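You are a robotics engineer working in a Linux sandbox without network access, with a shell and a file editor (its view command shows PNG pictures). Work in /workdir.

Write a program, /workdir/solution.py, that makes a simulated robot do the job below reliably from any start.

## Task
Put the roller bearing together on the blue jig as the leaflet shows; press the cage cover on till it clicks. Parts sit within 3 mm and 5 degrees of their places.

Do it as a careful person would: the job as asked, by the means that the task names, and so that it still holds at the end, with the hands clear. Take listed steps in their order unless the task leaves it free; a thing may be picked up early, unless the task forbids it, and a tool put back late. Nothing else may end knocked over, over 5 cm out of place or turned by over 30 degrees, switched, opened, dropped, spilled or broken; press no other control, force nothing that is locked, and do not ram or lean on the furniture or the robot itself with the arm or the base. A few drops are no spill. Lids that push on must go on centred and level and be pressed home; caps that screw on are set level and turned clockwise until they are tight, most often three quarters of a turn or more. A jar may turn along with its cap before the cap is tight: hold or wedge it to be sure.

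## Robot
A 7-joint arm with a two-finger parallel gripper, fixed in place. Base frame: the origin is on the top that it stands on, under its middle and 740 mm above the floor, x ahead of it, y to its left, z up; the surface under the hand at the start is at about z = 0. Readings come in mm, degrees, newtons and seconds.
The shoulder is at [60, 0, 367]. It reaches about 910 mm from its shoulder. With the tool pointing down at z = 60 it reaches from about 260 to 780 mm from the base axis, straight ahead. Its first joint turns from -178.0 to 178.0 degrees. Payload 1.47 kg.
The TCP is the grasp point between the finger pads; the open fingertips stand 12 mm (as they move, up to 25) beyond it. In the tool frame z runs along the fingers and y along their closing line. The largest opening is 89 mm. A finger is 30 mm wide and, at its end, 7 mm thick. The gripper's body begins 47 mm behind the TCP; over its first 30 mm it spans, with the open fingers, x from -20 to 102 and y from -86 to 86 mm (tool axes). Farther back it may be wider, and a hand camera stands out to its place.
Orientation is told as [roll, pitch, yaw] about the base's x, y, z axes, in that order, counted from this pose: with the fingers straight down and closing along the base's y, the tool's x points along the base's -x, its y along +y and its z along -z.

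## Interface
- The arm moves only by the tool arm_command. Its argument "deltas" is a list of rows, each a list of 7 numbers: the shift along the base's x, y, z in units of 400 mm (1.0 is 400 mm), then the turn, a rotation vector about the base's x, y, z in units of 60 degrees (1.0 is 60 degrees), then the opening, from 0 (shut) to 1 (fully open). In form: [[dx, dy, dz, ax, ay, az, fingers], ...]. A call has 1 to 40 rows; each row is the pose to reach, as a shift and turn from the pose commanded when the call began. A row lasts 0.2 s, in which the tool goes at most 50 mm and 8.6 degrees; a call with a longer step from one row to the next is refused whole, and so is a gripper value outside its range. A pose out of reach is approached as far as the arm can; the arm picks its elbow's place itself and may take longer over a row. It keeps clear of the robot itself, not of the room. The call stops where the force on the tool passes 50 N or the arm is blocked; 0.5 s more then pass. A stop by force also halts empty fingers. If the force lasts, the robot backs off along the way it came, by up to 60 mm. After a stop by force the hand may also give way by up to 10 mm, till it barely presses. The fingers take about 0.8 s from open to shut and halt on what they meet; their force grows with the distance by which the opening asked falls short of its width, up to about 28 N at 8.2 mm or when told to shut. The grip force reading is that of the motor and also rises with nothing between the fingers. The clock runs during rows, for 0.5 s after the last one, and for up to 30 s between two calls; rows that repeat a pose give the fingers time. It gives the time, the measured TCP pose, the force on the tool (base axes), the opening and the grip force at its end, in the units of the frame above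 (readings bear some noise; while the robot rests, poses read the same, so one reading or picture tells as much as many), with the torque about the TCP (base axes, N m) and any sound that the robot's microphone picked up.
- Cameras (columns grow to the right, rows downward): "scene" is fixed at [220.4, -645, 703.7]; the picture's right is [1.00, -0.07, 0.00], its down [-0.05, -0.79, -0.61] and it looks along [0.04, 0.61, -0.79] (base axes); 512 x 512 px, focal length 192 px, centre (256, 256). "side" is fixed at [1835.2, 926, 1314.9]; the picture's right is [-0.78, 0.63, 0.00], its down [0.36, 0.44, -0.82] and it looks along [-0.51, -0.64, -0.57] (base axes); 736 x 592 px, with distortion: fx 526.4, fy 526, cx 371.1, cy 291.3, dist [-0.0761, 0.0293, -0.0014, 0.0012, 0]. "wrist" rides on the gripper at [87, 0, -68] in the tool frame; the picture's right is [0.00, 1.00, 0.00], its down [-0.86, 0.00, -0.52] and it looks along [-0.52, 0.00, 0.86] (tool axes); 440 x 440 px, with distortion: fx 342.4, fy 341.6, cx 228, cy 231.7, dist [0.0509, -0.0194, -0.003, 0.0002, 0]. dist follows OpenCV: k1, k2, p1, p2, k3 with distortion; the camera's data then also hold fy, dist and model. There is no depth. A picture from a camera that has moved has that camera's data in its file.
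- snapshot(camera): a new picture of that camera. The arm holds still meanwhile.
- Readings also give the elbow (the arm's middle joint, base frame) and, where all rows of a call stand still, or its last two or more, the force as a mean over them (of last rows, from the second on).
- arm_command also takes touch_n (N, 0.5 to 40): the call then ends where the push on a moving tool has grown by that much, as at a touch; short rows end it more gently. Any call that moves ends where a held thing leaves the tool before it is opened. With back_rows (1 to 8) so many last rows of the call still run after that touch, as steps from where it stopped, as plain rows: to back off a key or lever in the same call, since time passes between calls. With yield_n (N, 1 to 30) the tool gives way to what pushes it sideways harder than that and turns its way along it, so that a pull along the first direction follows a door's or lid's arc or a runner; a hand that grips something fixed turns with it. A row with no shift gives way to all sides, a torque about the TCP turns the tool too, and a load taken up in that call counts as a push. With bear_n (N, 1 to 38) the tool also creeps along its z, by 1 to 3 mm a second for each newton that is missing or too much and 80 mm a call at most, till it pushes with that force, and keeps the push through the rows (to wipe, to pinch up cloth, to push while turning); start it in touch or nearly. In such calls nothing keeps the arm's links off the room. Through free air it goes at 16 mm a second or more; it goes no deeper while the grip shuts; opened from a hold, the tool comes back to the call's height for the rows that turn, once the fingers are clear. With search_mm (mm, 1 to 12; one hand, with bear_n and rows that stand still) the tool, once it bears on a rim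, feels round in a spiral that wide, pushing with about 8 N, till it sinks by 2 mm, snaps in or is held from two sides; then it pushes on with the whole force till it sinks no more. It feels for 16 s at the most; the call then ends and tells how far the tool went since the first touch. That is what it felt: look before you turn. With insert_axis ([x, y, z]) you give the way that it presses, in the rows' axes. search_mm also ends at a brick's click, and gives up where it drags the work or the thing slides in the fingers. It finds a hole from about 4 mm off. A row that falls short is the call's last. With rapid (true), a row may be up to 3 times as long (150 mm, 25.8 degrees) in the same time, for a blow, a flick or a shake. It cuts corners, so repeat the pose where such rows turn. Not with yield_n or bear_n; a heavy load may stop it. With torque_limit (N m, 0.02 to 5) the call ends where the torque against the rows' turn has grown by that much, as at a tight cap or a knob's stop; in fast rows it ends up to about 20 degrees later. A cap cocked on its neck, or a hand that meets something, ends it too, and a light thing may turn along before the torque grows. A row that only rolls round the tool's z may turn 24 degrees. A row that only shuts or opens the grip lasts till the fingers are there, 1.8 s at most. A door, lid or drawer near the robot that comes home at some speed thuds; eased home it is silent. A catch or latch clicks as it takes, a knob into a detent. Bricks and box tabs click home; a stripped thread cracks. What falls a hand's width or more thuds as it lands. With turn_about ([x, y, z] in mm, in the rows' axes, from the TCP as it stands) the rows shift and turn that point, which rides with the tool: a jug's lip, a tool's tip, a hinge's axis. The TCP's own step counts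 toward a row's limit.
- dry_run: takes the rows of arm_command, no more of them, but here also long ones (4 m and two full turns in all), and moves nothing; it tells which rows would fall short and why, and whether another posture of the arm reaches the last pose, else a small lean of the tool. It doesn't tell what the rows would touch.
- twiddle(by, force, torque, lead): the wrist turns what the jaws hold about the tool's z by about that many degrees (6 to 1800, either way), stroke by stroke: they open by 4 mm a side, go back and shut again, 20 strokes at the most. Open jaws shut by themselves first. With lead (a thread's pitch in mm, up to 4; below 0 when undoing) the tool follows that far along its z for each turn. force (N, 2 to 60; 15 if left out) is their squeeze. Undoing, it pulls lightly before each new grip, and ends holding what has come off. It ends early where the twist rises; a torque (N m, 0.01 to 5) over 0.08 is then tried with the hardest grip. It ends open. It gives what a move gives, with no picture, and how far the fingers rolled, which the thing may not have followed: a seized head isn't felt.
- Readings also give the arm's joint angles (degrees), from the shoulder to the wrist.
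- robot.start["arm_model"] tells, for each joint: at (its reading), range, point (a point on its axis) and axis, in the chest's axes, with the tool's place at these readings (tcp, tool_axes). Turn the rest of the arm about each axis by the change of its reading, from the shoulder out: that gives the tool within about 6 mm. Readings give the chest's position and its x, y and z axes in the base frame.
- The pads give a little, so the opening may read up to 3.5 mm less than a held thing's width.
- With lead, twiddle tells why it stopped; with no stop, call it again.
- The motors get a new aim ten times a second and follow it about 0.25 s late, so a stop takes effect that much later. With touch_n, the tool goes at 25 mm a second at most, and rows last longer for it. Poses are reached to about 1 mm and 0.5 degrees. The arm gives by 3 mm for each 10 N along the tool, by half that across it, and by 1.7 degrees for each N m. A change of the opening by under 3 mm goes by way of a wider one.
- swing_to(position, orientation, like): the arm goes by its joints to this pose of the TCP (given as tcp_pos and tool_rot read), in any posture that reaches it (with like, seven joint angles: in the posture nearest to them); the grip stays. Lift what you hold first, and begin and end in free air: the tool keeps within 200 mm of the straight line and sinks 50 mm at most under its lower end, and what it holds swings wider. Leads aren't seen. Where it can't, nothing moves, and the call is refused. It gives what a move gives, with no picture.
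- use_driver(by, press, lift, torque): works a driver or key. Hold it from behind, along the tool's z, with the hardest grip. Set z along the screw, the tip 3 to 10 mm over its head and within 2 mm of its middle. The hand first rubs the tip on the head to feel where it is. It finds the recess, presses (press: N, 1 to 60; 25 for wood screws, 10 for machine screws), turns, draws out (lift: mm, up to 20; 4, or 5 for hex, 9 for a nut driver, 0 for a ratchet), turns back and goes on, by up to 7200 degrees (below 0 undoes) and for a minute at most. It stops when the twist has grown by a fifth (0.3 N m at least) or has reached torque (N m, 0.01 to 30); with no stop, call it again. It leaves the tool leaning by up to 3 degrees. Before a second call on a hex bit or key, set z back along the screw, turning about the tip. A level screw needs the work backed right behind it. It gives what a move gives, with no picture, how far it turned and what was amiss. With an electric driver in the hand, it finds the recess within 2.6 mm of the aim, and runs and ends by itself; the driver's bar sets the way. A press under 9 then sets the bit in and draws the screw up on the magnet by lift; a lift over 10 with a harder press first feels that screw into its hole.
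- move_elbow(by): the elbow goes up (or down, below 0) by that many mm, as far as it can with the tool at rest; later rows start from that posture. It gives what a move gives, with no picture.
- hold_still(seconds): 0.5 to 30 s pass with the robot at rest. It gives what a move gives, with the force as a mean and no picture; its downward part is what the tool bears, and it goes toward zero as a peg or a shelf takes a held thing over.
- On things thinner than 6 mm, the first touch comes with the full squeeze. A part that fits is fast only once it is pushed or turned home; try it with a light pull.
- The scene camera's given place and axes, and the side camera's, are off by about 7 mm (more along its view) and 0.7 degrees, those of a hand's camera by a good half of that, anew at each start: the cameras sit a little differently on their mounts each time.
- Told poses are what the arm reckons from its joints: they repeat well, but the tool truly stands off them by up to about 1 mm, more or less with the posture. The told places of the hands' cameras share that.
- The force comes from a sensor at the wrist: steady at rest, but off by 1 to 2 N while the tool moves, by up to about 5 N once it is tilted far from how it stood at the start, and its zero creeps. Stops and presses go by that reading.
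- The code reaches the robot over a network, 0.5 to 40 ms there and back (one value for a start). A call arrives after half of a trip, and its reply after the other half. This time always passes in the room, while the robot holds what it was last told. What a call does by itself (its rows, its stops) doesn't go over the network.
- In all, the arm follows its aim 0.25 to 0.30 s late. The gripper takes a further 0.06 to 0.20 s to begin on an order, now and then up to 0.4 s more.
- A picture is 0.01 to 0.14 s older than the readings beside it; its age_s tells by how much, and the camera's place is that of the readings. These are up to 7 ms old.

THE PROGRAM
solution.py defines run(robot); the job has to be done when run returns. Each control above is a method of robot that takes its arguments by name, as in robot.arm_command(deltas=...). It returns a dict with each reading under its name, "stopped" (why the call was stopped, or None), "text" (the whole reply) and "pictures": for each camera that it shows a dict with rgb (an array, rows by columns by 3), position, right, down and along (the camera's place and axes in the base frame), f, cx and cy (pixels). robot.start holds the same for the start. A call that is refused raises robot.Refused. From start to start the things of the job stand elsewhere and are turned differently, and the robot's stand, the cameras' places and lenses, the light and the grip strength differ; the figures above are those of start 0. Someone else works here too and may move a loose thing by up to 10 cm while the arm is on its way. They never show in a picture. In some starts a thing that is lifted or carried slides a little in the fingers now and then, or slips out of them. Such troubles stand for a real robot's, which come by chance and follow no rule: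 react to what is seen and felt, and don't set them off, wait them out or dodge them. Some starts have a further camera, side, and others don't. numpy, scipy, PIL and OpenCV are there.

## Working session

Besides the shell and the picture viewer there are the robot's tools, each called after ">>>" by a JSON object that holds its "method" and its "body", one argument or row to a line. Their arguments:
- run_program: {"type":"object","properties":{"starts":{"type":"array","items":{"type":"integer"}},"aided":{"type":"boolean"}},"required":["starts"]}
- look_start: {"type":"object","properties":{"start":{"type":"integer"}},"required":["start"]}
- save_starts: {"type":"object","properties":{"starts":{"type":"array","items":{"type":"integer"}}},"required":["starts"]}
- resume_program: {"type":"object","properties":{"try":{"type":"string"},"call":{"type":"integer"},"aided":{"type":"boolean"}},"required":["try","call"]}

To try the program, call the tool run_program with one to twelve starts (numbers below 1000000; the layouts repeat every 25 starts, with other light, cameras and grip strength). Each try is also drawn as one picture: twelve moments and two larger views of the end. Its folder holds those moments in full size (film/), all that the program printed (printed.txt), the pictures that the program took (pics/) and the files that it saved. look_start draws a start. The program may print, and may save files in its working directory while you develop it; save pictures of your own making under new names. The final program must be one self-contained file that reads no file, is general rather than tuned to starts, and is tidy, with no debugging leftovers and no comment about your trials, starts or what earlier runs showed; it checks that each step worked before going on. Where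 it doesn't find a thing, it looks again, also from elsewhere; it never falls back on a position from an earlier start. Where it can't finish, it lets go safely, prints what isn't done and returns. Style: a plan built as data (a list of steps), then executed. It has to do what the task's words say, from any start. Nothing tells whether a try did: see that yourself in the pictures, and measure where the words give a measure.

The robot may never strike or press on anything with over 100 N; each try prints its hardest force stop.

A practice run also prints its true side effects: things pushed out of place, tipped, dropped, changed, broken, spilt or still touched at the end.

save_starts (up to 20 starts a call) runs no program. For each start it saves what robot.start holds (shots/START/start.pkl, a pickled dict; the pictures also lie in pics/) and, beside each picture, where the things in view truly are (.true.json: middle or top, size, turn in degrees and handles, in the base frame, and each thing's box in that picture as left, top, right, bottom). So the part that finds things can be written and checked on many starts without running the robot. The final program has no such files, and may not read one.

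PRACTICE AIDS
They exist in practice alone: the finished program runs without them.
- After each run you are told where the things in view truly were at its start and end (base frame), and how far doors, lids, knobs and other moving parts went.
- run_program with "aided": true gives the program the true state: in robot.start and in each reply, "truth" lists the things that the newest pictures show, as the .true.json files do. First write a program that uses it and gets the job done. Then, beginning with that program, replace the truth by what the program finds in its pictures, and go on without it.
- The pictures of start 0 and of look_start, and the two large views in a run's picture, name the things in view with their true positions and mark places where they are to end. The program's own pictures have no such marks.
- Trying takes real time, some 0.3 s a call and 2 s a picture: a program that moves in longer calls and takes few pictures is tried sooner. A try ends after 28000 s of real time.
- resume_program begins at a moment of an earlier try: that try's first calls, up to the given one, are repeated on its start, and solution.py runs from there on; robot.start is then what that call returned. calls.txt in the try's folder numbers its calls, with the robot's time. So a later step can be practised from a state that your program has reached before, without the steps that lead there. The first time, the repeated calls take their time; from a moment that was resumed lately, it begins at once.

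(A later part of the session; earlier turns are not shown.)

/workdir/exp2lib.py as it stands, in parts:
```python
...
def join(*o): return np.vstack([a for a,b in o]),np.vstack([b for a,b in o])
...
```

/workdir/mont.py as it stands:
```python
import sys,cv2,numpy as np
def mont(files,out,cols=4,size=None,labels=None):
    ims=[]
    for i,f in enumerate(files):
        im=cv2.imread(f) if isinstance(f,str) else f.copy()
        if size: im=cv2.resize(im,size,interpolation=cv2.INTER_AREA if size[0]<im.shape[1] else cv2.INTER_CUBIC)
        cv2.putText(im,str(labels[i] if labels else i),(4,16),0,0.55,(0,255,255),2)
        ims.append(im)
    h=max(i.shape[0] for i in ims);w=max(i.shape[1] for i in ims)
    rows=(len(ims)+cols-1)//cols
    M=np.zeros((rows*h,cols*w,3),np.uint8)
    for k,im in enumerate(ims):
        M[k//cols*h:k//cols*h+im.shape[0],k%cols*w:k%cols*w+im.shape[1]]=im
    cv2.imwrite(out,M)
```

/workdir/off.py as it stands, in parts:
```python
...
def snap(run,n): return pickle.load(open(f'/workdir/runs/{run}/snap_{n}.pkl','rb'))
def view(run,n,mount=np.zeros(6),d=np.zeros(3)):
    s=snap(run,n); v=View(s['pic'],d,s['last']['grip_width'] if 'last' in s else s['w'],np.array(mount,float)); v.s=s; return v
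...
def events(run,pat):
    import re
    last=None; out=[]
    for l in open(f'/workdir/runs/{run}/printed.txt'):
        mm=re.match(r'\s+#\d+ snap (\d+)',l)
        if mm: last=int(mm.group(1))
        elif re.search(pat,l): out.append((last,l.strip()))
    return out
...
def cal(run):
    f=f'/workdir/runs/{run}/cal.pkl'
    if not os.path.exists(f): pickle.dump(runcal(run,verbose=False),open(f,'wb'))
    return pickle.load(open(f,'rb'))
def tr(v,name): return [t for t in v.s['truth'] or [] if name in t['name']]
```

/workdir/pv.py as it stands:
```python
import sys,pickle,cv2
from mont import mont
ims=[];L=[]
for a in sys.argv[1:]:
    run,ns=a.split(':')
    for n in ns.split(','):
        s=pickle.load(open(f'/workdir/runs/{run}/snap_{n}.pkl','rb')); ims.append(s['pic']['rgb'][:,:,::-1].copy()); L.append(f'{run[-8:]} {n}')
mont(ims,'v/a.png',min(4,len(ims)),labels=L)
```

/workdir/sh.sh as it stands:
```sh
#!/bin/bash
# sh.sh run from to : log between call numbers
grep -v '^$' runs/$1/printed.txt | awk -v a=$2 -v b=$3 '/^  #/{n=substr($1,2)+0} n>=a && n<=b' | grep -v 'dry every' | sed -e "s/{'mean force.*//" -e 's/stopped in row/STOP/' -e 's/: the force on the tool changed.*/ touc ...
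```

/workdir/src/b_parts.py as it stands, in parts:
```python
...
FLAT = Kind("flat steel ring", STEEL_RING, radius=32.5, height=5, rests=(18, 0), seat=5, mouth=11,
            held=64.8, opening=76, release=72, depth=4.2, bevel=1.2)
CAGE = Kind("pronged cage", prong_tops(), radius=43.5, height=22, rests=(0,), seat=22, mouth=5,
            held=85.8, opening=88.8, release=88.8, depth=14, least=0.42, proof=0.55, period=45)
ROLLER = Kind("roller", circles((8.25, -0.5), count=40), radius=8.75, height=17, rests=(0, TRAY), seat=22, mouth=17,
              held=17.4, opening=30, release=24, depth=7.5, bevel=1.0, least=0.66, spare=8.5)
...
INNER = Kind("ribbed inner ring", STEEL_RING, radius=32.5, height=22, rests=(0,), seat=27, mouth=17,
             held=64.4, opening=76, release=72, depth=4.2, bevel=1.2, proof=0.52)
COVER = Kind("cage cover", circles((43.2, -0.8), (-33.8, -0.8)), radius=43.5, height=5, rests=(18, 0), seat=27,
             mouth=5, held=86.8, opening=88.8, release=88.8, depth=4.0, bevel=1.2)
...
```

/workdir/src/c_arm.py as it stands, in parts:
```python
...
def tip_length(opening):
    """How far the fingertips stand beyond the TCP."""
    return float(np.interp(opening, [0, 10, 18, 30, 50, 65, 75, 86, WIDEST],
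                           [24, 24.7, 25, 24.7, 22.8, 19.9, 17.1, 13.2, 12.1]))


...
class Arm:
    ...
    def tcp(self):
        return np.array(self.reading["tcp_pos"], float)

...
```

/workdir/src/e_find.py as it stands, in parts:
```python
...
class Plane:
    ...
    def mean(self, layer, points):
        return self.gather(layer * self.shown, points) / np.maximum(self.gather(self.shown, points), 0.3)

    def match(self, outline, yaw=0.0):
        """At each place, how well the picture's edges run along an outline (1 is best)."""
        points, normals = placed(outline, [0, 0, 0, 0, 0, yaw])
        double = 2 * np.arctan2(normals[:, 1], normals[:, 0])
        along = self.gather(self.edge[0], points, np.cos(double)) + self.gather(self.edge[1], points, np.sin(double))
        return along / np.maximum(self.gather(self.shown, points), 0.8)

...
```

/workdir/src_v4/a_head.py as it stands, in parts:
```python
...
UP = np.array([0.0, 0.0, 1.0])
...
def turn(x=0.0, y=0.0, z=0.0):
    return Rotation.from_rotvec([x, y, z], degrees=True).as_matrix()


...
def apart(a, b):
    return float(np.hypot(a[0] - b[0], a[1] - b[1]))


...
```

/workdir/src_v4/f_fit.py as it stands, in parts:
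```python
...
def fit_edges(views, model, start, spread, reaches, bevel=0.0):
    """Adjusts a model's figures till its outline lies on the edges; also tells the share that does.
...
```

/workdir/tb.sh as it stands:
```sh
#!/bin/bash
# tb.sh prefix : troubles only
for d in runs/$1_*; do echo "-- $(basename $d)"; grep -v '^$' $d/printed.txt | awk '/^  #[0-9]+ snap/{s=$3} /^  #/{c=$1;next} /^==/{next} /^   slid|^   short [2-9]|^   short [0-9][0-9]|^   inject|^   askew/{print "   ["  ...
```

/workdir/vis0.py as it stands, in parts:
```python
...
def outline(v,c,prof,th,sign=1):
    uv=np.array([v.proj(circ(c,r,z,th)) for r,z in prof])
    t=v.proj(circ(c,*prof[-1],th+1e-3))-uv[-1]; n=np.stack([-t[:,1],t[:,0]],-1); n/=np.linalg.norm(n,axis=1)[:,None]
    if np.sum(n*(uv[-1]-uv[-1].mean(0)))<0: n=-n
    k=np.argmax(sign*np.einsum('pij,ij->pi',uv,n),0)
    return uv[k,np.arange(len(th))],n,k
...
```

>>> {"method": "run_program", "body": {
  "starts": [315,317,318,319,320,322,323,324],
  "aided": true
}}

```text
start 315: the program ran to its end; ended at 564 s after 481 calls; force stops 0; side effects: none; picture: runs/032_start315/film.png
truly, at the start (base frame, mm): flat steel ring middle [672.0, 173.0, 21.0], turned 10.0 degrees; pronged cage middle [294.0, 106.0, 11.0], turned 42.0 degrees; ribbed inner ring middle [410.0, 187.0, 11.0], turned -67.0 degrees; large outer ring middle [676.0, 477.0, 14.0], turned 59.0 degrees; bearing roller middle [573.0, -98.0, 9.0], turned -147.0 degrees; bearing roller middle [604.0, -14.0, 9.0], turned -64.0 degrees; bearing roller middle [594.0, 39.0, 9.0], turned -167.0 degrees; bearing roller middle [376.0, 77.0, 9.0], turned 51.0 degrees; bearing roller middle [481.0, -97.0, 9.0], turned 4.0 degrees; cage cover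 middle [786.0, 192.0, 20.0], turned 10.0 degrees; shallow tray middle [376.0, -58.0, 6.0], turned 45.0 degrees
truly, at the end (base frame, mm): flat steel ring middle [524.0, 113.0, 25.0], turned 18.0 degrees; pronged cage middle [524.0, 113.0, 33.0], turned 22.0 degrees; ribbed inner ring middle [524.0, 113.0, 38.0], turned -75.0 degrees; large outer ring middle [525.0, 113.0, 36.0], turned 53.0 degrees; bearing roller middle [490.0, 127.0, 36.0], turned 94.0 degrees; bearing roller middle [510.0, 147.0, 36.0], turned -109.0 degrees; bearing roller middle [510.0, 78.0, 36.0], turned -174.0 degrees; bearing roller middle [490.0, 98.0, 36.0], turned -11.0 degrees; cage cover middle [524.0, 113.0, 47.0], turned -7.0 degrees; shallow tray middle [376.0, -58.0, 6.0], turned 45.0 degrees; leaflet middle [325.0, 397.0, 133.0], turned 44.0 degrees; ring rest middle [736.0, 184.0, 9.0], turned 10.0 degrees

start 317: the program ran to its end; ended at 579 s after 492 calls; force stops 0; side effects: none; picture: runs/032_start317/film.png
truly, at the start (base frame, mm): flat steel ring middle [709.0, 256.0, 21.0], turned 12.0 degrees; pronged cage middle [239.0, 2.0, 11.0], turned 150.0 degrees; ribbed inner ring middle [717.0, 61.0, 11.0], turned 159.0 degrees; large outer ring middle [641.0, 472.0, 14.0], turned -50.0 degrees; bearing roller middle [402.0, -66.0, 13.0], turned 141.0 degrees; bearing roller middle [381.0, 231.0, 9.0], turned -137.0 degrees; bearing roller middle [438.0, 126.0, 9.0], turned -154.0 degrees; bearing roller middle [472.0, 362.0, 9.0], turned -40.0 degrees; bearing roller middle [449.0, -9.0, 13.0], turned -78.0 degrees; bearing roller middle [304.0, 111.0, 9.0], turned 90.0 degrees; bearing roller middle [268.0, -84.0, 9.0], turned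 127.0 degrees; bearing roller middle [484.0, -51.0, 13.0], turned -10.0 degrees; cage cover middle [822.0, 279.0, 20.0], turned 12.0 degrees; shallow tray middle [451.0, -47.0, 6.0], turned 37.0 degrees; leaflet middle [285.0, 353.0, 133.0], turned 45.0 degrees
truly, at the end (base frame, mm): flat steel ring middle [559.0, 149.0, 25.0], turned -2.0 degrees; pronged cage middle [560.0, 149.0, 33.0], turned 135.0 degrees; ribbed inner ring middle [559.0, 149.0, 38.0], turned 159.0 degrees; large outer ring middle [561.0, 149.0, 36.0], turned -20.0 degrees; bearing roller middle [586.0, 175.0, 36.0], turned 110.0 degrees; bearing roller middle [560.0, 186.0, 36.0], turned -121.0 degrees; bearing roller middle [534.0, 176.0, 36.0], turned -124.0 degrees; bearing roller middle [533.0, 122.0, 36.0], turned -39.0 degrees; bearing roller middle [586.0, 123.0, 36.0], turned -56.0 degrees; bearing roller middle [522.0, 150.0, 36.0], turned 149.0 degrees; bearing roller middle [560.0, 111.0, 36.0], turned 142.0 degrees; bearing roller middle [597.0, 149.0, 36.0], turned 79.0 degrees; cage cover middle [560.0, 149.0, 47.0], turned 92.0 degrees; shallow tray middle [451.0, -47.0, 6.0], turned 37.0 degrees; leaflet middle [285.0, 353.0, 133.0], turned 45.0 degrees; ring rest middle [775.0, 270.0, 9.0], turned 8.0 degrees

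start 318: the program ran to its end; ended at 588 s after 510 calls; force stops 0; side effects: none; picture: runs/032_start318/film.png
truly, at the start (base frame, mm): flat steel ring middle [315.0, -23.0, 21.0], turned -143.0 degrees; pronged cage middle [672.0, 102.0, 11.0], turned 62.0 degrees; ribbed inner ring middle [515.0, -46.0, 11.0], turned 19.0 degrees; large outer ring middle [342.0, -333.0, 14.0], turned -19.0 degrees; bearing roller middle [630.0, 459.0, 9.0], turned -107.0 degrees; bearing roller middle [600.0, 32.0, 9.0], turned -127.0 degrees; bearing roller middle [733.0, 196.0, 9.0], turned 117.0 degrees; bearing roller middle [408.0, 182.0, 9.0], turned 98.0 degrees; bearing roller middle [547.0, 460.0, 9.0], turned 156.0 degrees; bearing roller middle [739.0, 348.0, 9.0], turned -108.0 degrees; bearing roller middle [548.0, 21.0, 9.0], turned 35.0 degrees; bearing roller middle [324.0, 185.0, 9.0], turned 169.0 degrees; cage cover middle [223.0, -92.0, 20.0], turned -143.0 degrees; ring rest middle [263.0, -62.0, 9.0], turned -143.0 degrees; leaflet middle [673.0, -158.0, 133.0], turned -133.0 degrees
truly, at the end (base frame, mm): flat steel ring middle [432.0, 64.0, 25.0], turned -158.0 degrees; pronged cage middle [432.0, 64.0, 33.0], turned 0.0 degrees; ribbed inner ring middle [432.0, 64.0, 38.0], turned 63.0 degrees; large outer ring middle [431.0, 64.0, 36.0], turned 40.0 degrees; bearing roller middle [433.0, 101.0, 36.0], turned -152.0 degrees; bearing roller middle [458.0, 38.0, 36.0], turned -127.0 degrees; bearing roller middle [395.0, 64.0, 36.0], turned -169.0 degrees; bearing roller middle [459.0, 90.0, 36.0], turned 102.0 degrees; bearing roller middle [405.0, 37.0, 36.0], turned 64.0 degrees; bearing roller middle [432.0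, 27.0, 36.0], turned -141.0 degrees; bearing roller middle [469.0, 63.0, 36.0], turned 151.0 degrees; cage cover middle [432.0, 64.0, 47.0], turned -90.0 degrees; ring rest middle [263.0, -62.0, 9.0], turned -143.0 degrees; shallow tray middle [578.0, 235.0, 6.0], turned -135.0 degrees; leaflet middle [673.0, -158.0, 133.0], turned -133.0 degrees

start 319: the program ran to its end; ended at 722 s after 621 calls; force stops 0; side effects: none; picture: runs/032_start319/film.png
truly, at the start (base frame, mm): flat steel ring middle [681.0, 304.0, 21.0], turned 43.0 degrees; pronged cage middle [401.0, 272.0, 11.0], turned -56.0 degrees; ribbed inner ring middle [569.0, 30.0, 11.0], turned -55.0 degrees; large outer ring middle [569.0, 384.0, 14.0], turned 38.0 degrees; bearing roller middle [313.0, 227.0, 9.0], turned -74.0 degrees; bearing roller middle [276.0, -24.0, 13.0], turned -125.0 degrees; bearing roller middle [316.0, 150.0, 9.0], turned 11.0 degrees; bearing roller middle [306.0, -61.0, 13.0], turned -137.0 degrees; bearing roller middle [313.0, -165.0, 9.0], turned 15.0 degrees; bearing roller middle [384.0, 12.0, 13.0], turned 48.0 degrees; bearing roller middle [588.0, -109.0, 9.0], turned 73.0 degrees; bearing roller middle [695.0, 167.0, 9.0], turned 143.0 degrees; cage cover middle [765.0, 383.0, 20.0], turned 43.0 degrees; leaflet middle [262.0, 407.0, 133.0], turned 44.0 degrees
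truly, at the end (base frame, mm): flat steel ring middle [524.0, 184.0, 25.0], turned 2.0 degrees; pronged cage middle [525.0, 184.0, 33.0], turned -89.0 degrees; ribbed inner ring middle [524.0, 184.0, 38.0], turned -56.0 degrees; large outer ring middle [525.0, 184.0, 36.0], turned -8.0 degrees; bearing roller middle [525.0, 147.0, 36.0], turned -124.0 degrees; bearing roller middle [551.0, 158.0, 36.0], turned -64.0 degrees; bearing roller middle [524.0, 221.0, 36.0], turned -19.0 degrees; bearing roller middle [550.0, 210.0, 36.0], turned -167.0 degrees; bearing roller middle [487.0, 183.0, 36.0], turned 137.0 degrees; bearing roller middle [561.0, 184.0, 36.0], turned 123.0 degrees; bearing roller middle [498.0, 210.0, 36.0], turned 133.0 degrees; bearing roller middle [499.0, 157.0, 36.0], turned 82.0 degrees; cage cover middle [525.0, 184.0, 47.0], turned -125.0 degrees; shallow tray middle [353.0, 24.0, 6.0], turned 54.0 degrees; leaflet middle [262.0, 407.0, 133.0], turned 44.0 degrees; ring rest middle [728.0, 349.0, 9.0], turned 44.0 degrees

start 320: the program ran to its end; ended at 650 s after 549 calls; force stops 0; side effects: none; picture: runs/032_start320/film.png
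truly, at the start (base frame, mm): flat steel ring middle [322.0, -101.0, 21.0], turned -120.0 degrees; pronged cage middle [643.0, 66.0, 11.0], turned -135.0 degrees; ribbed inner ring middle [577.0, -31.0, 11.0], turned -112.0 degrees; large outer ring middle [360.0, -337.0, 14.0], turned 139.0 degrees; bearing roller middle [615.0, 201.0, 13.0], turned 34.0 degrees; bearing roller middle [738.0, 263.0, 9.0], turned -93.0 degrees; bearing roller middle [776.0, 120.0, 9.0], turned -88.0 degrees; bearing roller middle [514.0, 356.0, 9.0], turned 47.0 degrees; bearing roller middle [679.0, 156.0, 9.0], turned 86.0 degrees; bearing roller middle [545.0, 318.0, 9.0], turned 142.0 degrees; bearing roller middle [380.0, -27.0, 9.0], turned -124.0 degrees; bearing roller middle [398.0, 195.0, 9.0], turned 124.0 degrees; cage cover middle [265.0, -201.0, 20.0], turned -120.0 degrees; shallow tray middle [581.0, 217.0, 6.0], turned -132.0 degrees
truly, at the end (base frame, mm): pronged cage middle [431.0, 64.0, 33.0], turned -180.0 degrees; ribbed inner ring middle [431.0, 64.0, 38.0], turned 159.0 degrees; large outer ring middle [431.0, 63.0, 36.0], turned 112.0 degrees; bearing roller middle [457.0, 90.0, 36.0], turned -40.0 degrees; bearing roller middle [431.0, 27.0, 36.0], turned -123.0 degrees; bearing roller middle [457.0, 38.0, 36.0], turned -101.0 degrees; bearing roller middle [404.0, 90.0, 36.0], turned 48.0 degrees; bearing roller middle [430.0, 101.0, 36.0], turned 72.0 degrees; bearing roller middle [394.0, 64.0, 36.0], turned -157.0 degrees; bearing roller middle [468.0, 64.0, 36.0], turned -79.0 degrees; bearing roller middle [405.0, 38.0, 36.0], turned 51.0 degrees; cage cover middle [431.0, 64.0, 47.0], turned -125.0 degrees; shallow tray middle [581.0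, 217.0, 6.0], turned -132.0 degrees; ring rest middle [290.0, -157.0, 9.0], turned -120.0 degrees; leaflet middle [665.0, -175.0, 133.0], turned -134.0 degrees

start 322: the program ran to its end; ended at 500 s after 424 calls; force stops 0; side effects: none; picture: runs/032_start322/film.png
truly, at the start (base frame, mm): flat steel ring middle [663.0, 204.0, 21.0], turned 16.0 degrees; pronged cage middle [422.0, 187.0, 11.0], turned 110.0 degrees; ribbed inner ring middle [560.0, 311.0, 11.0], turned -176.0 degrees; large outer ring middle [642.0, 478.0, 14.0], turned -50.0 degrees; bearing roller middle [278.0, -134.0, 9.0], turned 112.0 degrees; bearing roller middle [641.0, -87.0, 9.0], turned -174.0 degrees; bearing roller middle [325.0, 69.0, 9.0], turned 107.0 degrees; bearing roller middle [451.0, -47.0, 13.0], turned 132.0 degrees; bearing roller middle [392.0, 64.0, 9.0], turned 107.0 degrees; bearing roller middle [409.0, -4.0, 13.0], turned 148.0 degrees; cage cover middle [774.0, 236.0, 20.0], turned 16.0 degrees; shallow tray middle [411.0, -54.0, 6.0], turned 45.0 degrees; leaflet middle [291.0, 346.0, 133.0], turned 45.0 degrees; ring rest middle [725.0, 222.0, 9.0], turned 16.0 degrees
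truly, at the end (base frame, mm): flat steel ring middle [524.0, 114.0, 25.0], turned 0.0 degrees; pronged cage middle [525.0, 113.0, 33.0], turned 134.0 degrees; ribbed inner ring middle [524.0, 113.0, 38.0], turned 153.0 degrees; large outer ring middle [524.0, 113.0, 36.0], turned -21.0 degrees; bearing roller middle [487.0, 113.0, 36.0], turned -2.0 degrees; bearing roller middle [498.0, 140.0, 36.0], turned -173.0 degrees; bearing roller middle [524.0, 76.0, 36.0], turned -162.0 degrees; bearing roller middle [551.0, 139.0, 36.0], turned 3.0 degrees; bearing roller middle [562.0, 113.0, 36.0], turned -139.0 degrees; bearing roller middle [498.0, 87.0, 36.0], turned 45.0 degrees; cage cover middle [525.0, 113.0, 47.0], turned 23.0 degrees; shallow tray middle [411.0, -54.0, 6.0], turned 45.0 degrees; leaflet middle [291.0, 346.0, 133.0], turned 45.0 degrees; ring rest middle [725.0, 222.0, 9.0], turned 16.0 degrees

start 323: the program ran to its end; ended at 628 s after 536 calls; force stops 0; side effects: none; picture: runs/032_start323/film.png
truly, at the start (base frame, mm): flat steel ring middle [771.0, 74.0, 21.0], turned 52.0 degrees; pronged cage middle [339.0, 49.0, 11.0], turned 127.0 degrees; ribbed inner ring middle [623.0, 272.0, 11.0], turned -67.0 degrees; large outer ring middle [487.0, 205.0, 14.0], turned 36.0 degrees; bearing roller middle [594.0, -67.0, 9.0], turned 74.0 degrees; bearing roller middle [570.0, -158.0, 9.0], turned 31.0 degrees; bearing roller middle [452.0, -37.0, 13.0], turned 64.0 degrees; bearing roller middle [655.0, -28.0, 9.0], turned 84.0 degrees; bearing roller middle [550.0, -115.0, 9.0], turned -1.0 degrees; bearing roller middle [489.0, -219.0, 9.0], turned 59.0 degrees; bearing roller middle [535.0, -15.0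, 9.0], turned -95.0 degrees; bearing roller middle [394.0, -248.0, 9.0], turned -22.0 degrees; cage cover middle [842.0, 165.0, 20.0], turned 52.0 degrees; shallow tray middle [412.0, -93.0, 6.0], turned 45.0 degrees
truly, at the end (base frame, mm): flat steel ring middle [559.0, 78.0, 25.0], turned 66.0 degrees; pronged cage middle [560.0, 78.0, 33.0], turned 90.0 degrees; ribbed inner ring middle [559.0, 78.0, 38.0], turned -96.0 degrees; large outer ring middle [560.0, 79.0, 36.0], turned 53.0 degrees; bearing roller middle [522.0, 78.0, 36.0], turned -126.0 degrees; bearing roller middle [560.0, 41.0, 36.0], turned 71.0 degrees; bearing roller middle [586.0, 52.0, 36.0], turned 108.0 degrees; bearing roller middle [560.0, 115.0, 36.0], turned 81.0 degrees; bearing roller middle [586.0, 104.0, 36.0], turned -1.0 degrees; bearing roller middle [597.0, 78.0, 36.0], turned 179.0 degrees; bearing roller middle [533.0, 51.0, 36.0], turned -170.0 degrees; bearing roller middle [534.0, 104.0, 36.0], turned 53.0 degrees; cage cover middle [560.0, 78.0, 47.0], turned 75.0 degrees; shallow tray middle [412.0, -93.0, 6.0], turned 45.0 degrees; leaflet middle [377.0, 362.0, 133.0], turned 45.0 degrees; ring rest middle [811.0, 125.0, 9.0], turned 52.0 degrees

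start 324: the program ran to its end; ended at 510 s after 432 calls; force stops 0; side effects: none; picture: runs/032_start324/film.png
truly, at the start (base frame, mm): flat steel ring middle [396.0, -227.0, 21.0], turned -8.0 degrees; pronged cage middle [348.0, 218.0, 11.0], turned 49.0 degrees; ribbed inner ring middle [303.0, -105.0, 11.0], turned 139.0 degrees; large outer ring middle [740.0, -116.0, 14.0], turned -65.0 degrees; bearing roller middle [463.0, -32.0, 9.0], turned -176.0 degrees; bearing roller middle [252.0, 18.0, 9.0], turned -71.0 degrees; bearing roller middle [454.0, 184.0, 9.0], turned 95.0 degrees; bearing roller middle [292.0, 275.0, 9.0], turned 38.0 degrees; bearing roller middle [259.0, -45.0, 9.0], turned 64.0 degrees; bearing roller middle [407.0, 139.0, 9.0], turned 50.0 degrees; cage cover middle [510.0, -243.0, 20.0], turned -8.0 degrees; shallow tray middle [190.0, 154.0, 6.0], turned -45.0 degrees; leaflet middle [589.0, 259.0, 133.0], turned -45.0 degrees
truly, at the end (base frame, mm): flat steel ring middle [361.0, 7.0, 25.0], turned 20.0 degrees; pronged cage middle [361.0, 7.0, 33.0], turned 103.0 degrees; ribbed inner ring middle [361.0, 7.0, 38.0], turned 122.0 degrees; large outer ring middle [361.0, 7.0, 36.0], turned -37.0 degrees; bearing roller middle [381.0, 38.0, 36.0], turned -87.0 degrees; bearing roller middle [397.0, 15.0, 36.0], turned -54.0 degrees; bearing roller middle [393.0, -12.0, 36.0], turned -102.0 degrees; bearing roller middle [370.0, -29.0, 36.0], turned -80.0 degrees; cage cover middle [361.0, 7.0, 47.0], turned -1.0 degrees; leaflet middle [589.0, 259.0, 133.0], turned -45.0 degrees; ring rest middle [460.0, -236.0, 9.0], turned -8.0 degrees; shallow tray middle [190.0, 154.0, 6.0], turned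 -45.0 degrees
```

```bash
cd /workdir; ./tb.sh 032; grep -c "The bearing is" runs/032_*/printed.txt | tr '\n' ' '; grep -h "seated" runs/032_*/printed.txt | awk '{k=$2 $3; s=$NF; if(!(k in m)||s<m[k])m[k]=s} END{for(k in m)print k,m[k]}'; grep -h "pin roller" runs/032_*/printed.txt | awk '{print $NF}' | sort -n | head -3 | tr '\n' ' '; grep -h "^cpu" runs/032_*/printed.txt | tr '\n' ' '
```

```text
-- 032_start315
   [#188 s48]   slid [-0.05  0.26 -0.48] 0.87
   [#235 s56]   slid [-0.02  0.14 -0.38] 0.83
   [#325 s72]   slid [ 0.    0.16 -0.31] 0.86
-- 032_start317
   [#159 s44]   short 6.6
   [#182 s48]   short 6.4
   [#363 s79] press the cage cover on: the part slipped out of the fingers
   [#378 s83]   askew cage cover [([827.8, 283.2, 21.9, 0.0, 0.0, 0.0], 0.86)]
   [#417 s88]   short 2.5
   [#421 s89]   slid [-0.07  0.08  1.72] 0.78
-- 032_start318
   [#186 s49] stand roller 3 in a pocket: the part slipped out of the fingers
   [#298 s67]   slid [ 0.02 -0.23  3.89] 1.0
   [#318 s70] stand roller 8 in a pocket: the fingers didn't close on the roller
   [#425 s87] press the cage cover on: the part slipped out of the fingers
   [#440 s91]   askew cage cover [([222.0, -93.7, 22.5, 0.0, -0.0, 0.0], 0.86)]
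-- 032_start319
   [#95 s33] lay the flat steel ring over the post: the part slipped out of the fingers
   [#110 s37]   askew flat steel ring [([635.8, 269.0, 13.5, 9.2, -4.4, 0.0], 0.85)]
   [#127 s40]   short 4.84
   [#131 s41]   slid [-2.31 -0.2   6.58] 0.66
   [#139 s42] lay the flat steel ring over the post: the flat steel ring isn't in its place
   [#152 s46]   askew flat steel ring [([527.3, 185.0, 33.5, 1.6, 12.1, 0.0], 0.85)]
   [#315 s73]   short 2.0
   [#360 s80] stand roller 7 in a pocket: the part slipped out of the fingers
   [#420 s91]   short 6.4
   [#459 s98] press the cage cover on: the fingers didn't close on the cage cover
   [#479 s103]   askew cage cover [([785.8, 369.1, 21.1, 13.5, 12.6, 0.0], 0.88)]
   [#491 s105] press the cage cover on: the part slipped out of the fingers
   [#506 s109]   askew cage cover [([791.5, 362.4, 18.6, 13.4, 13.2, 0.0], 0.9)]
   [#540 s113] press the cage cover on: the part slipped out of the fingers
   [#555 s117]   askew cage cover [([648.0, 102.1, 3.2, 0.0, -0.0, 0.0], 0.98)]
-- 032_start320
   [#88 s32] lay the flat steel ring over the post: the part slipped out of the fingers
   [#102 s36]   askew flat steel ring [([320.1, -101.3, 20.5, -0.0, -0.0, 0.0], 0.88)]
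   [#342 s75]   slid [-0.    0.02  1.55] 1.0
   [#345 s75]   short 5.55
   [#364 s79]   slid [-0.02 -0.03  2.15] 1.0
   [#408 s86] press the cage cover on: the part slipped out of the fingers
   [#423 s90]   askew cage cover [([267.5, -202.0, 21.1, -2.2, -1.5, 0.0], 0.85)]
   [#438 s92] press the cage cover on: the part slipped out of the fingers
   [#453 s96]   askew cage cover [([324.9, -122.1, 22.3, -0.0, -0.0, 0.0], 0.88)]
   [#492 s102] lower the outer ring over the rollers: the part slipped out of the fingers
   [#506 s106]   askew large outer ring []
-- 032_start322
-- 032_start323
   [#208 s52]   short 6.3
   [#226 s55] stand roller 4 in a pocket: the part slipped out of the fingers
   [#301 s69] stand roller 6 in a pocket: the part slipped out of the fingers
   [#465 s96]   short 2.7
   [#469 s97]   slid [-1.41 -0.41  4.98] 0.72
-- 032_start324
   [#114 s37]   slid [-1.19 -0.25  0.89] 0.85
runs/032_start315/printed.txt:1 runs/032_start317/printed.txt:1 runs/032_start318/printed.txt:1 runs/032_start319/printed.txt:1 runs/032_start320/printed.txt:1 runs/032_start322/printed.txt:1 runs/032_start323/printed.txt:1 runs/032_start324/printed.txt:1 cagecover 0.41
flatsteel 0.5
ribbedinner 0.65
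prongedcage 0.8
largeouter 0.53
0.75 0.78 0.8 cpu 57.7 cpu 51.2 cpu 57.4 cpu 88.7 cpu 71.0 cpu 47.6 cpu 60.1 cpu 49.1 
```

```bash
cd /workdir && cat > t31.py <<'EOF'
import glob,re,sys,collections,os
st=collections.defaultdict(lambda:[0,0]); 
for pat in sys.argv[1:]:
  for d in sorted(glob.glob(f'runs/{pat}_*')):
    L=[l.rstrip() for l in open(d+'/printed.txt') if l.strip()]
    kind=None; g=[]; ev=[]; hist=[]
    for i,l in enumerate(L):
        m=re.match(r'   pin (\w+ ?\w*)',l)
        if m: kind=m.group(1).split()[0] if not m.group(1).startswith('cage') else 'cover'; st[kind][0]+=1; hist=[]
        m=re.match(r'  #\d+ arm_c (\d+).* t([\d.]+) \[(.*?)\] \[(.*?)\].* w([\d.]+) g([\d.]+)',l)
        if m:
            hist.append((float(m.group(2)),float(m.group(5)),float(m.group(6)),m.group(4)))
            if float(m.group(5))>15 and float(m.group(6))>10: g.append(float(m.group(6)))
        if 'slipped' in l and 'inject' not in ' '.join(L[i-3:i]):
            st[kind][1]+=1; h=[x for x in hist if x[2]>10]
            ev.append(f'{kind} {len(h)-1} calls {h[-1][0]-h[0][0]:.1f}s w{h[0][1]} rot[{h[0][3]}]')
    print(os.path.basename(d),round(sorted(g)[len(g)//2]) if g else '',ev)
print(dict(st))
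EOF
python t31.py 022 032 | cut -c1-420
```

```text
022_start226 20 ['pronged 1 calls 2.6s w85.7 rot[0.1 -0.1 -173.1]', 'roller 2 calls 4.3s w17.6 rot[-0.1 -0.1 180.0]', 'roller 7 calls 25.7s w17.3 rot[-0.1 -0.1 150.1]']
022_start227 28 []
022_start229 28 ['cover 3 calls 6.5s w85.1 rot[0.2 18.4 -135.0]']
022_start231 28 []
022_start233 22 []
022_start234 28 []
022_start235 28 []
022_start237 24 ['roller 1 calls 2.2s w17.3 rot[-0.1 0.0 74.9]', 'roller 1 calls 2.1s w17.3 rot[-0.1 0.1 -164.7]']
022_start238 28 ['pronged 1 calls 1.9s w85.6 rot[-0.2 0.3 -132.5]']
022_start241 28 []
022_start246 28 ['cover 1 calls 2.2s w86.7 rot[0.2 -0.1 160.2]']
032_start315 28 []
032_start317 25 ['cover 0 calls 0.0s w86.4 rot[-2.9 32.0 -166.4]']
032_start318 28 ['roller 2 calls 3.4s w17.1 rot[0.1 -0.1 135.0]', 'cover 1 calls 2.7s w86.7 rot[0.1 -0.2 150.0]']
032_start319 25 ['flat 2 calls 3.5s w64.0 rot[0.2 -0.1 -149.9]', 'roller 2 calls 4.2s w17.6 rot[-0.2 0.2 -165.0]', 'cover 0 calls 0.0s w86.4 rot[-18.0 31.4 -175.7]', 'cover 0 calls 0.0s w86.8 rot[-0.3 0.1 -175.2]']
032_start320 23 ['flat 0 calls 0.0s w64.7 rot[0.1 -0.2 150.0]', 'cover 0 calls 0.0s w86.8 rot[0.1 0.3 60.2]', 'cover 1 calls 1.8s w86.1 rot[0.1 0.2 135.1]', 'large 1 calls 2.5s w10.4 rot[0.0 0.1 119.6]']
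032_start322 22 []
032_start323 26 ['roller 1 calls 2.0s w17.7 rot[0.0 0.1 164.7]', 'roller 2 calls 4.2s w17.2 rot[0.1 0.0 179.8]']
032_start324 23 []
{'flat': [23, 2], 'pronged': [26, 2], 'roller': [166, 8], 'ribbed': [17, 0], 'cover': [35, 8], 'large': [21, 1]}
```

```bash
cd /workdir && ./sh.sh 032_start319 110 139 150 | grep -v dry | cut -c1-130; ./sh.sh 032_start318 306 319 130; python pv.py 032_start319:39,40,41,42 032_start318:69,70 032_start323:96,97
```

```text
  #110 snap 37
   askew flat steel ring [([635.8, 269.0, 13.5, 9.2, -4.4, 0.0], 0.85)]
  #111 1  t150.0 [464.8 226.9 300.2] [-0.2 31.1 -150.7] F[0.0 0.3 -0.2] w75.6 g0.1 J[30 -14 0 150 1 13 -1]  
  #114 8  t153.1 [627.5 249.3 131.8] [-5.7 8.5 -150.4] F[0.0 0.0 0.0] w75.6 g0.1 J[25 38 -4 99 15 36 -19]  
  #115 snap 38
  #116 5  t154.8 [623.9 257.4 52.8] [-4.7 20.0 -150.6] F[-0.1 0.0 -0.1] w75.6 g0.0 J[20 46 5 107 21 8 -28]  
  #117 snap 39
   pin flat steel ring [ 0.3 -0.   1.8] [ 15.8  14.5 -15.2] 1.0
  #118 4  t156.3 [629.2 262.6 36.7] [-5.0 20.7 -150.7] F[-0.1 0.3 0.1] w75.6 g0.1 J[20 49 6 105 21 6 -28]  
  #119 4  t157.6 [628.3 261.9 37.4] [-5.0 20.7 -150.7] F[-0.2 -0.1 0.0] w75.6 g0.0 J[20 49 6 105 21 6 -28]  
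  #120 4 {'touch_n': 4.0} t159.0 [630.9 263.6 30.2] [-5.2 20.2 -150.8] F[0.1 0.0 0.1] w75.6 g0.1 J[20 50 6 104 21 7 -28]  
  #121 1  t160.5 [630.8 263.5 30.3] [-5.2 20.2 -150.8] F[0.1 0.0 0.4] w64.8 g24.9 J[20 50 6 104 21 7 -28]  
  #122 7  t162.5 [617.4 251.4 88.2] [-5.2 20.2 -150.8] F[-0.1 -0.2 -1.1] w64.8 g24.6 J[19 40 6 111 21 10 -27]  
  #124 7  t164.5 [523.8 183.8 79.4] [0.0 0.0 -180.0] F[0.3 0.1 -1.1] w64.8 g25.0 J[41 32 -19 121 20 30 7]  
  #125 snap 40
   hold flat steel ring [-0.77 -0.32 -0.  ] 1.0
  #126 5  t166.1 [524.4 184.2 56.9] [0.0 0.0 -179.9] F[-0.2 0.1 -0.9] w64.8 g24.9 J[40 36 -17 120 22 27 6]  
  #127 8 {'touch_n': 7} t167.9 [524.5 184.0 47.7] [-0.1 -0.1 -180.0] F[-0.4 0.4 0.3] w64.8 g24.6 J[39 37 -16 120 22 26 6] STOP 7 t
   short 4.84
  #128 5  t169.5 [524.4 183.6 78.2] [-0.1 -0.1 -179.9] F[-0.2 0.2 -1.0] w64.8 g24.7 J[40 33 -18 121 20 30 7]  
  #130 2  t170.4 [524.8 183.6 79.6] [-0.1 -0.1 -179.9] F[0.0 0.2 -1.0] w64.8 g24.4 J[40 32 -18 121 20 30 7]  
  #131 snap 41
   hold flat steel ring [ 2.56 -0.12 -0.  ] 0.7
   slid [-2.31 -0.2   6.58] 0.66
  #132 4  t171.9 [526.7 182.9 63.4] [-0.1 -0.1 -180.0] F[0.0 0.3 -1.1] w64.8 g24.2 J[39 35 -17 120 21 28 6]  
  #133 4  t173.2 [526.6 183.4 63.4] [-0.1 -0.1 -179.9] F[-0.1 0.0 -0.9] w64.8 g24.9 J[39 35 -17 120 21 28 7]  
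  #134 8 {'touch_n': 7} t175.6 [527.4 184.0 49.3] [-0.1 -0.1 -179.9] F[-0.7 0.3 0.2] w64.8 g24.5 J[38 37 -16 119 22 27 6] STOP 8 t
   short -0.13
  #135 1  t176.5 [527.4 184.1 49.3] [-0.1 -0.1 -179.9] F[-0.1 0.4 -0.1] w72.0 g0.0 J[38 37 -16 119 22 27 6]  
  #136 5  t178.1 [527.6 184.1 75.9] [-0.1 -0.1 -179.9] F[0.1 0.3 -0.1] w72.0 g0.1 J[40 33 -18 120 20 30 7]  
  #138 4  t179.5 [483.9 184.4 157.4] [-0.1 -0.1 -179.9] F[0.0 0.2 -0.2] w72.0 g0.0 J[47 16 -23 130 11 36 16]  
  #139 snap 42
   seated flat steel ring [-0.43  0.17  0.  ] 0.59
lay the flat steel ring over the post: the flat steel ring isn't in its place
  #306 snap 68
   cage [ 0.67  1.31 -0.82] 0.78
== stand roller 8 in a pocket
  #307 1  t357.6 [401.8 91.4 157.6] [0.0 -0.2 137.6] F[0.5 0.3 -0.6] w30.0 g0.1 J[11 -2 4 152 1 30 57]  
  #310 12  t360.9 [702.3 328.8 135.6] [0.3 17.9 -149.5] F[0.7 0.5 -0.6] w30.0 g0.0 J[14 53 17 78 -21 34 8]  
  #311 snap 69
  #312 5  t362.7 [726.2 340.7 60.5] [0.4 18.0 -149.6] F[0.9 0.7 -0.8] w30.0 g0.1 J[18 68 15 64 -21 33 7]  
  #313 snap 70
   pin roller [-0.2  0.1  0. ] [17.4  0.   0. ] 1.0
  #314 4  t364.1 [730.7 344.1 44.6] [0.4 18.0 -149.6] F[0.5 0.5 -0.7] w30.0 g0.1 J[18 71 15 59 -21 33 6]  
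  #315 4  t365.5 [729.8 342.1 43.6] [-0.4 18.0 -149.8] F[0.8 0.7 -0.8] w30.0 g0.1 J[18 71 15 60 -21 33 6]  
  #316 4  t366.8 [730.0 343.2 43.4] [-0.4 18.0 -150.3] F[0.6 0.7 -0.6] w30.0 g0.0 J[18 71 15 60 -20 33 6]  
  #317 5 {'touch_n': 4.0} t368.3 [732.8 344.4 33.6] [-0.1 18.2 -150.2] F[0.5 0.9 -0.6] w30.0 g0.0 J[18 73 15 57 -20 33 6]  
  #318 1  t369.5 [732.8 344.5 33.6] [0.3 17.8 -150.1] F[0.5 0.9 -0.8] w0.0 g22.1 J[19 74 14 57 -21 34 6]  
stand roller 8 in a pocket: the fingers didn't close on the roller
  #319 1  t370.4 [732.8 344.5 33.5] [0.3 17.8 -150.1] F[0.5 0.9 -0.7] w8.1 g0.0 J[19 74 14 57 -21 34 6]  
```

View /workdir/v/a.png

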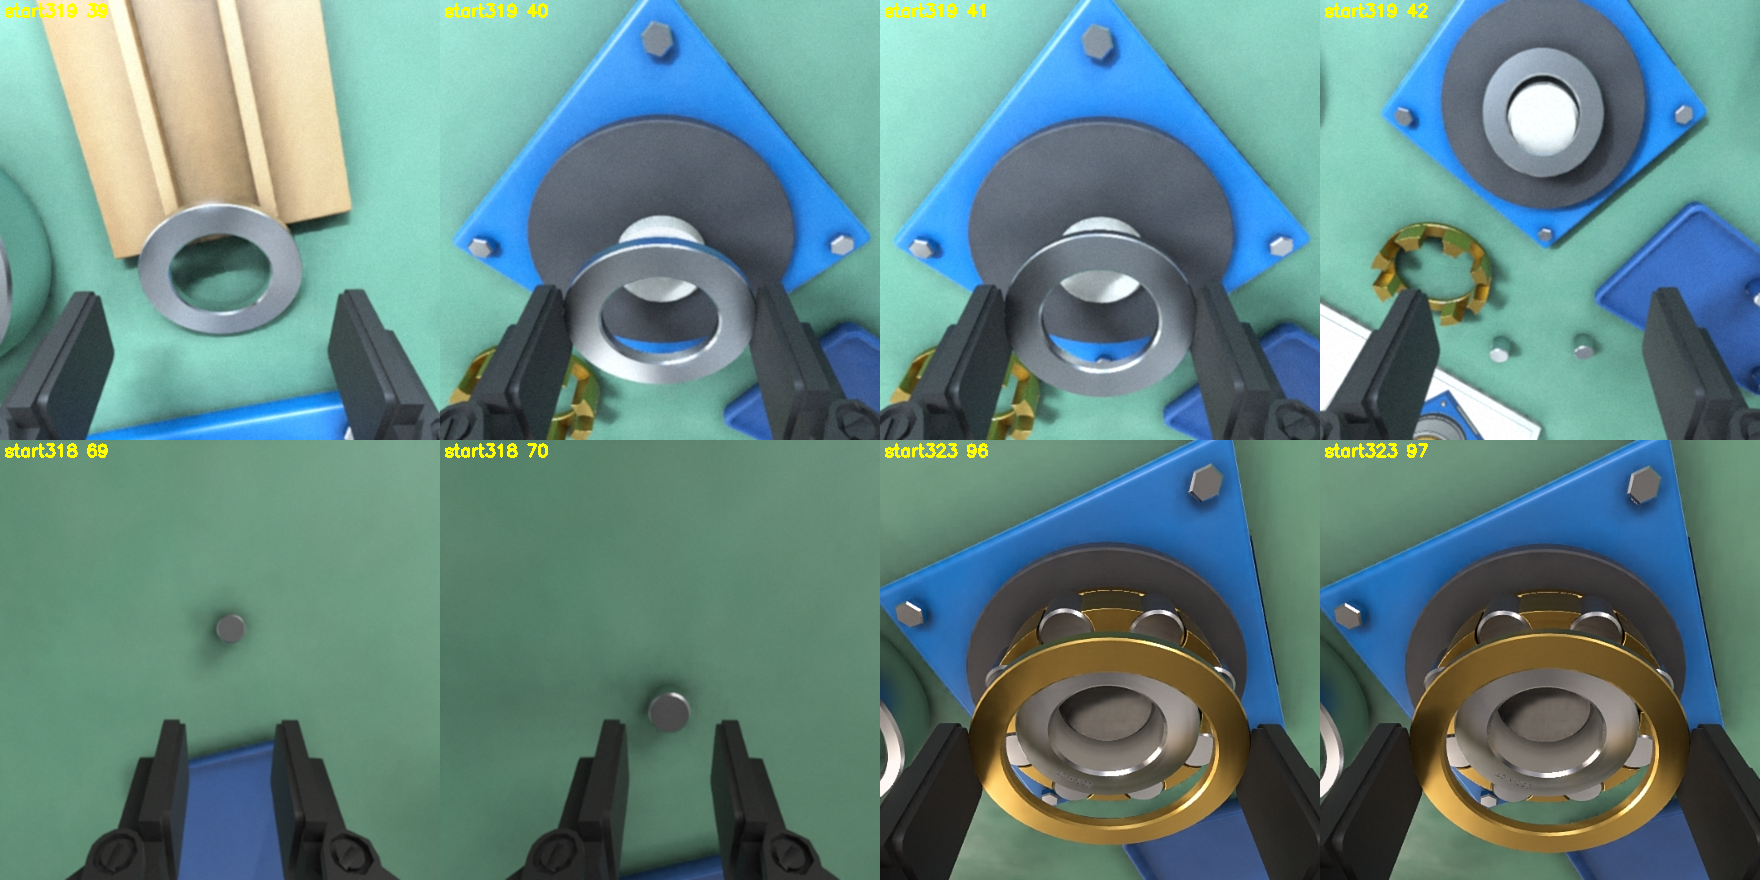

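```bash
cd /workdir && cat > t32.py <<'EOF'
from off import *
for n in range(69,75): print(n,[(t['centre'],t['tilt']) for t in snap('032_start318',n)['truth'] if 'roller' in t['name'] and t['centre'][0]>600])
K={k.name:k for k in (FLAT,CAGE,INNER,COVER,ROLLER)}
res={}
for d in sorted(glob.glob('runs/032_*')+glob.glob('runs/02[23]_*')):
    run=os.path.basename(d)
    if not os.path.exists(d+'/snap_33.pkl'): continue
    off,jig,m,tc=cal(run)
    for n,l in events(run,'   hold (?!large)'):
        kind=[k for nm,k in K.items() if nm in l][0]
        v=view(run,n,m,off)
        ts=[t for t in tr(v,kind.name) if apart(t['centre'],v.tcp)<12 and t['centre'][2]>55]
        if not ts: continue
        t=ts[0]
        mid=np.array([0,0,tip_length(kind.held)-kind.depth+kind.height/2])
        best=None
        for yaw in ([jig[5]] if kind.period else [0]):
          for slide,pitch in ((0,0),(0,10),(0,-10),(4,0)):
            def model(now,view):
                own=view.tool_axes@turn(y=now[3])@view.tool_axes.T@turn(z=now[4])
                pivot=view.tcp+view.tool_axes@(np.array([0,0,tip_length(kind.held)-kind.depth/2])+now[:3])
                return pivot+(kind.outline[:,:3]+UP*kind.depth/2)@own.T, kind.outline[:,3:]@own.T
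            x,s=fit_edges([v],model,[0,0,slide,pitch,yaw],[0.6,0.3,1.5,5 if kind is not ROLLER else 2,2*(kind.period>0)],(7,4,3),kind.bevel)
            if best is None or s>best[1]+0.05: best=(x,s)
        x,s=best
        ztrue=v.tcp[2]-tip_length(kind.held)+kind.depth-kind.height/2-t['centre'][2]
        res.setdefault(kind.name,[]).append((run[-3:],n,t['tilt'],round(ztrue,1),x[:4].round(1).tolist(),round(s,2)))
for k,r in res.items():
    a=np.array([[x[3],*x[4],x[5]] for x in r if x[2]<2]); print(k,len(r),'mean',a.mean(0),'sd',a.std(0),'max pitch',np.abs(a[:,4]).max())
    for x in r:
        if x[2]>1 or abs(x[4][3])>2.5 or abs(x[3]-x[4][2]-np.median(a[:,0]-a[:,3]))>1.8 or x[5]<0.6: print('   ',x)
EOF
timeout 570 python t32.py 2>&1 | cut -c1-200
```

```text
69 [([739.0, 348.0, 9.0], 0)]
70 [([739.0, 348.0, 9.0], 0)]
71 [([803.0, 386.0, 9.0], 0)]
72 [([803.0, 386.0, 9.0], 0)]
73 [([803.0, 386.0, 9.0], 0)]
74 [([803.0, 386.0, 9.0], 0)]
flat steel ring 23 mean [ 0.38 -0.15 -0.06 -0.11  0.1   0.96] sd [0.53 0.38 0.23 0.54 0.28 0.03] max pitch 0.8
    ('319', 41, 10, np.float64(-0.6), [0.5, -0.3, -2.0, -8.9], 0.94)
pronged cage 44 mean [-0.04 -1.17  0.03  0.67 -0.33  0.68] sd [0.72 0.71 0.15 0.54 1.44 0.17] max pitch 8.4
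    ('227', 38, 0, np.float64(1.7), [-2.2, -0.3, 1.8, -1.2], 0.5)
    ('314', 46, 0, np.float64(-1.0), [-1.7, -0.1, 0.3, -1.3], 0.56)
    ('314', 47, 0, np.float64(-0.8), [-2.2, 0.0, 0.6, -1.9], 0.54)
    ('314', 48, 0, np.float64(-1.3), [-1.6, 0.1, 0.2, -1.0], 0.54)
    ('314', 49, 0, np.float64(-1.3), [-1.5, 0.2, 0.2, -0.8], 0.58)
    ('314', 51, 1, np.float64(-0.7), [-1.4, -0.1, 0.1, -1.1], 0.59)
    ('314', 52, 0, np.float64(-1.4), [-1.1, 0.1, -0.1, -0.7], 0.58)
    ('314', 53, 0, np.float64(-1.3), [-2.0, 0.1, 0.4, -1.5], 0.54)
    ('314', 57, 0, np.float64(-0.7), [-1.7, -0.0, 1.1, -1.0], 0.49)
    ('314', 58, 0, np.float64(-0.8), [-1.9, 0.1, 1.2, -1.0], 0.53)
    ('314', 59, 0, np.float64(-0.4), [-1.7, -0.0, 0.9, -0.9], 0.5)
    ('314', 60, 0, np.float64(-0.5), [-1.3, 0.1, 0.6, -0.4], 0.48)
    ('314', 61, 0, np.float64(-0.5), [-1.7, 0.0, 0.8, -0.9], 0.49)
    ('314', 62, 0, np.float64(-0.6), [-1.3, 0.0, 0.5, -0.4], 0.53)
    ('314', 63, 0, np.float64(0.0), [-1.4, 0.0, 0.5, -0.6], 0.55)
    ('314', 64, 0, np.float64(-0.3), [-0.6, 0.2, 0.0, 0.4], 0.54)
    ('314', 68, 0, np.float64(-0.1), [-2.0, 0.0, 1.5, -0.6], 0.48)
    ('314', 69, 0, np.float64(-0.0), [-2.4, 0.2, 1.5, -1.4], 0.57)
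    ('314', 71, 0, np.float64(0.4), [-2.7, 0.0, 1.8, -1.7], 0.59)
    ('314', 72, 0, np.float64(-0.2), [-1.6, -0.1, 1.1, -0.6], 0.52)
    ('314', 73, 0, np.float64(0.5), [-1.6, 0.1, 1.1, -0.3], 0.51)
    ('315', 38, 0, np.float64(0.5), [-0.2, 0.2, 0.4, 0.2], 0.58)
    ('324', 37, 0, np.float64(0.3), [0.2, 0.4, -1.0, 8.4], 0.46)
roller 204 mean [ 0.55 -0.03 -0.02 -0.02 -0.59  0.98] sd [0.7  0.09 0.17 0.65 1.5  0.05] max pitch 10.9
    ('233', 48, 0, np.float64(0.3), [-0.1, -0.2, -0.4, 6.1], 1.0)
    ('233', 72, 0, np.float64(4.5), [0.2, -0.1, 2.0, -0.4], 1.0)
    ('237', 72, 0, np.float64(1.3), [0.1, -0.1, 1.2, -8.9], 1.0)
    ('300', 106, 180, np.float64(0.7), [0.0, 0.1, -0.1, -0.4], 1.0)
    ('311', 49, 0, np.float64(0.2), [-0.0, 0.1, -0.1, 4.9], 1.0)
    ('314', 83, 0, np.float64(0.4), [-0.0, 0.2, 0.4, -10.9], 0.91)
    ('314', 94, 0, np.float64(0.8), [-0.1, -0.3, -0.5, -3.0], 0.76)
    ('315', 48, 0, np.float64(0.8), [0.1, 1.1, -0.2, -6.6], 0.74)
    ('315', 56, 0, np.float64(0.3), [-0.2, 0.2, -0.5, 4.2], 0.86)
    ('318', 67, 4, np.float64(3.2), [0.2, -0.3, 3.1, -0.1], 1.0)
    ('320', 63, 0, np.float64(0.6), [0.2, 0.1, 1.9, -9.2], 1.0)
    ('320', 69, 0, np.float64(1.0), [0.0, 0.0, 0.5, 4.7], 1.0)
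ribbed inner ring 19 mean [ 0.39  0.33 -0.03 -0.31 -0.09  0.94] sd [0.43 0.28 0.16 0.33 0.26 0.04] max pitch 0.6
cage cover 23 mean [ 0.82 -0.02  0.01  0.12 -0.07  0.99] sd [0.64 0.43 0.21 0.54 0.34 0.02] max pitch 1.0
    ('311', 134, 3, np.float64(0.7), [-0.1, -0.5, -0.9, -2.8], 0.95)
    ('317', 89, 3, np.float64(1.0), [0.6, 0.1, 0.0, -2.3], 1.0)
    ('323', 97, 4, np.float64(1.5), [0.1, 0.4, 0.2, -3.4], 0.97)
```

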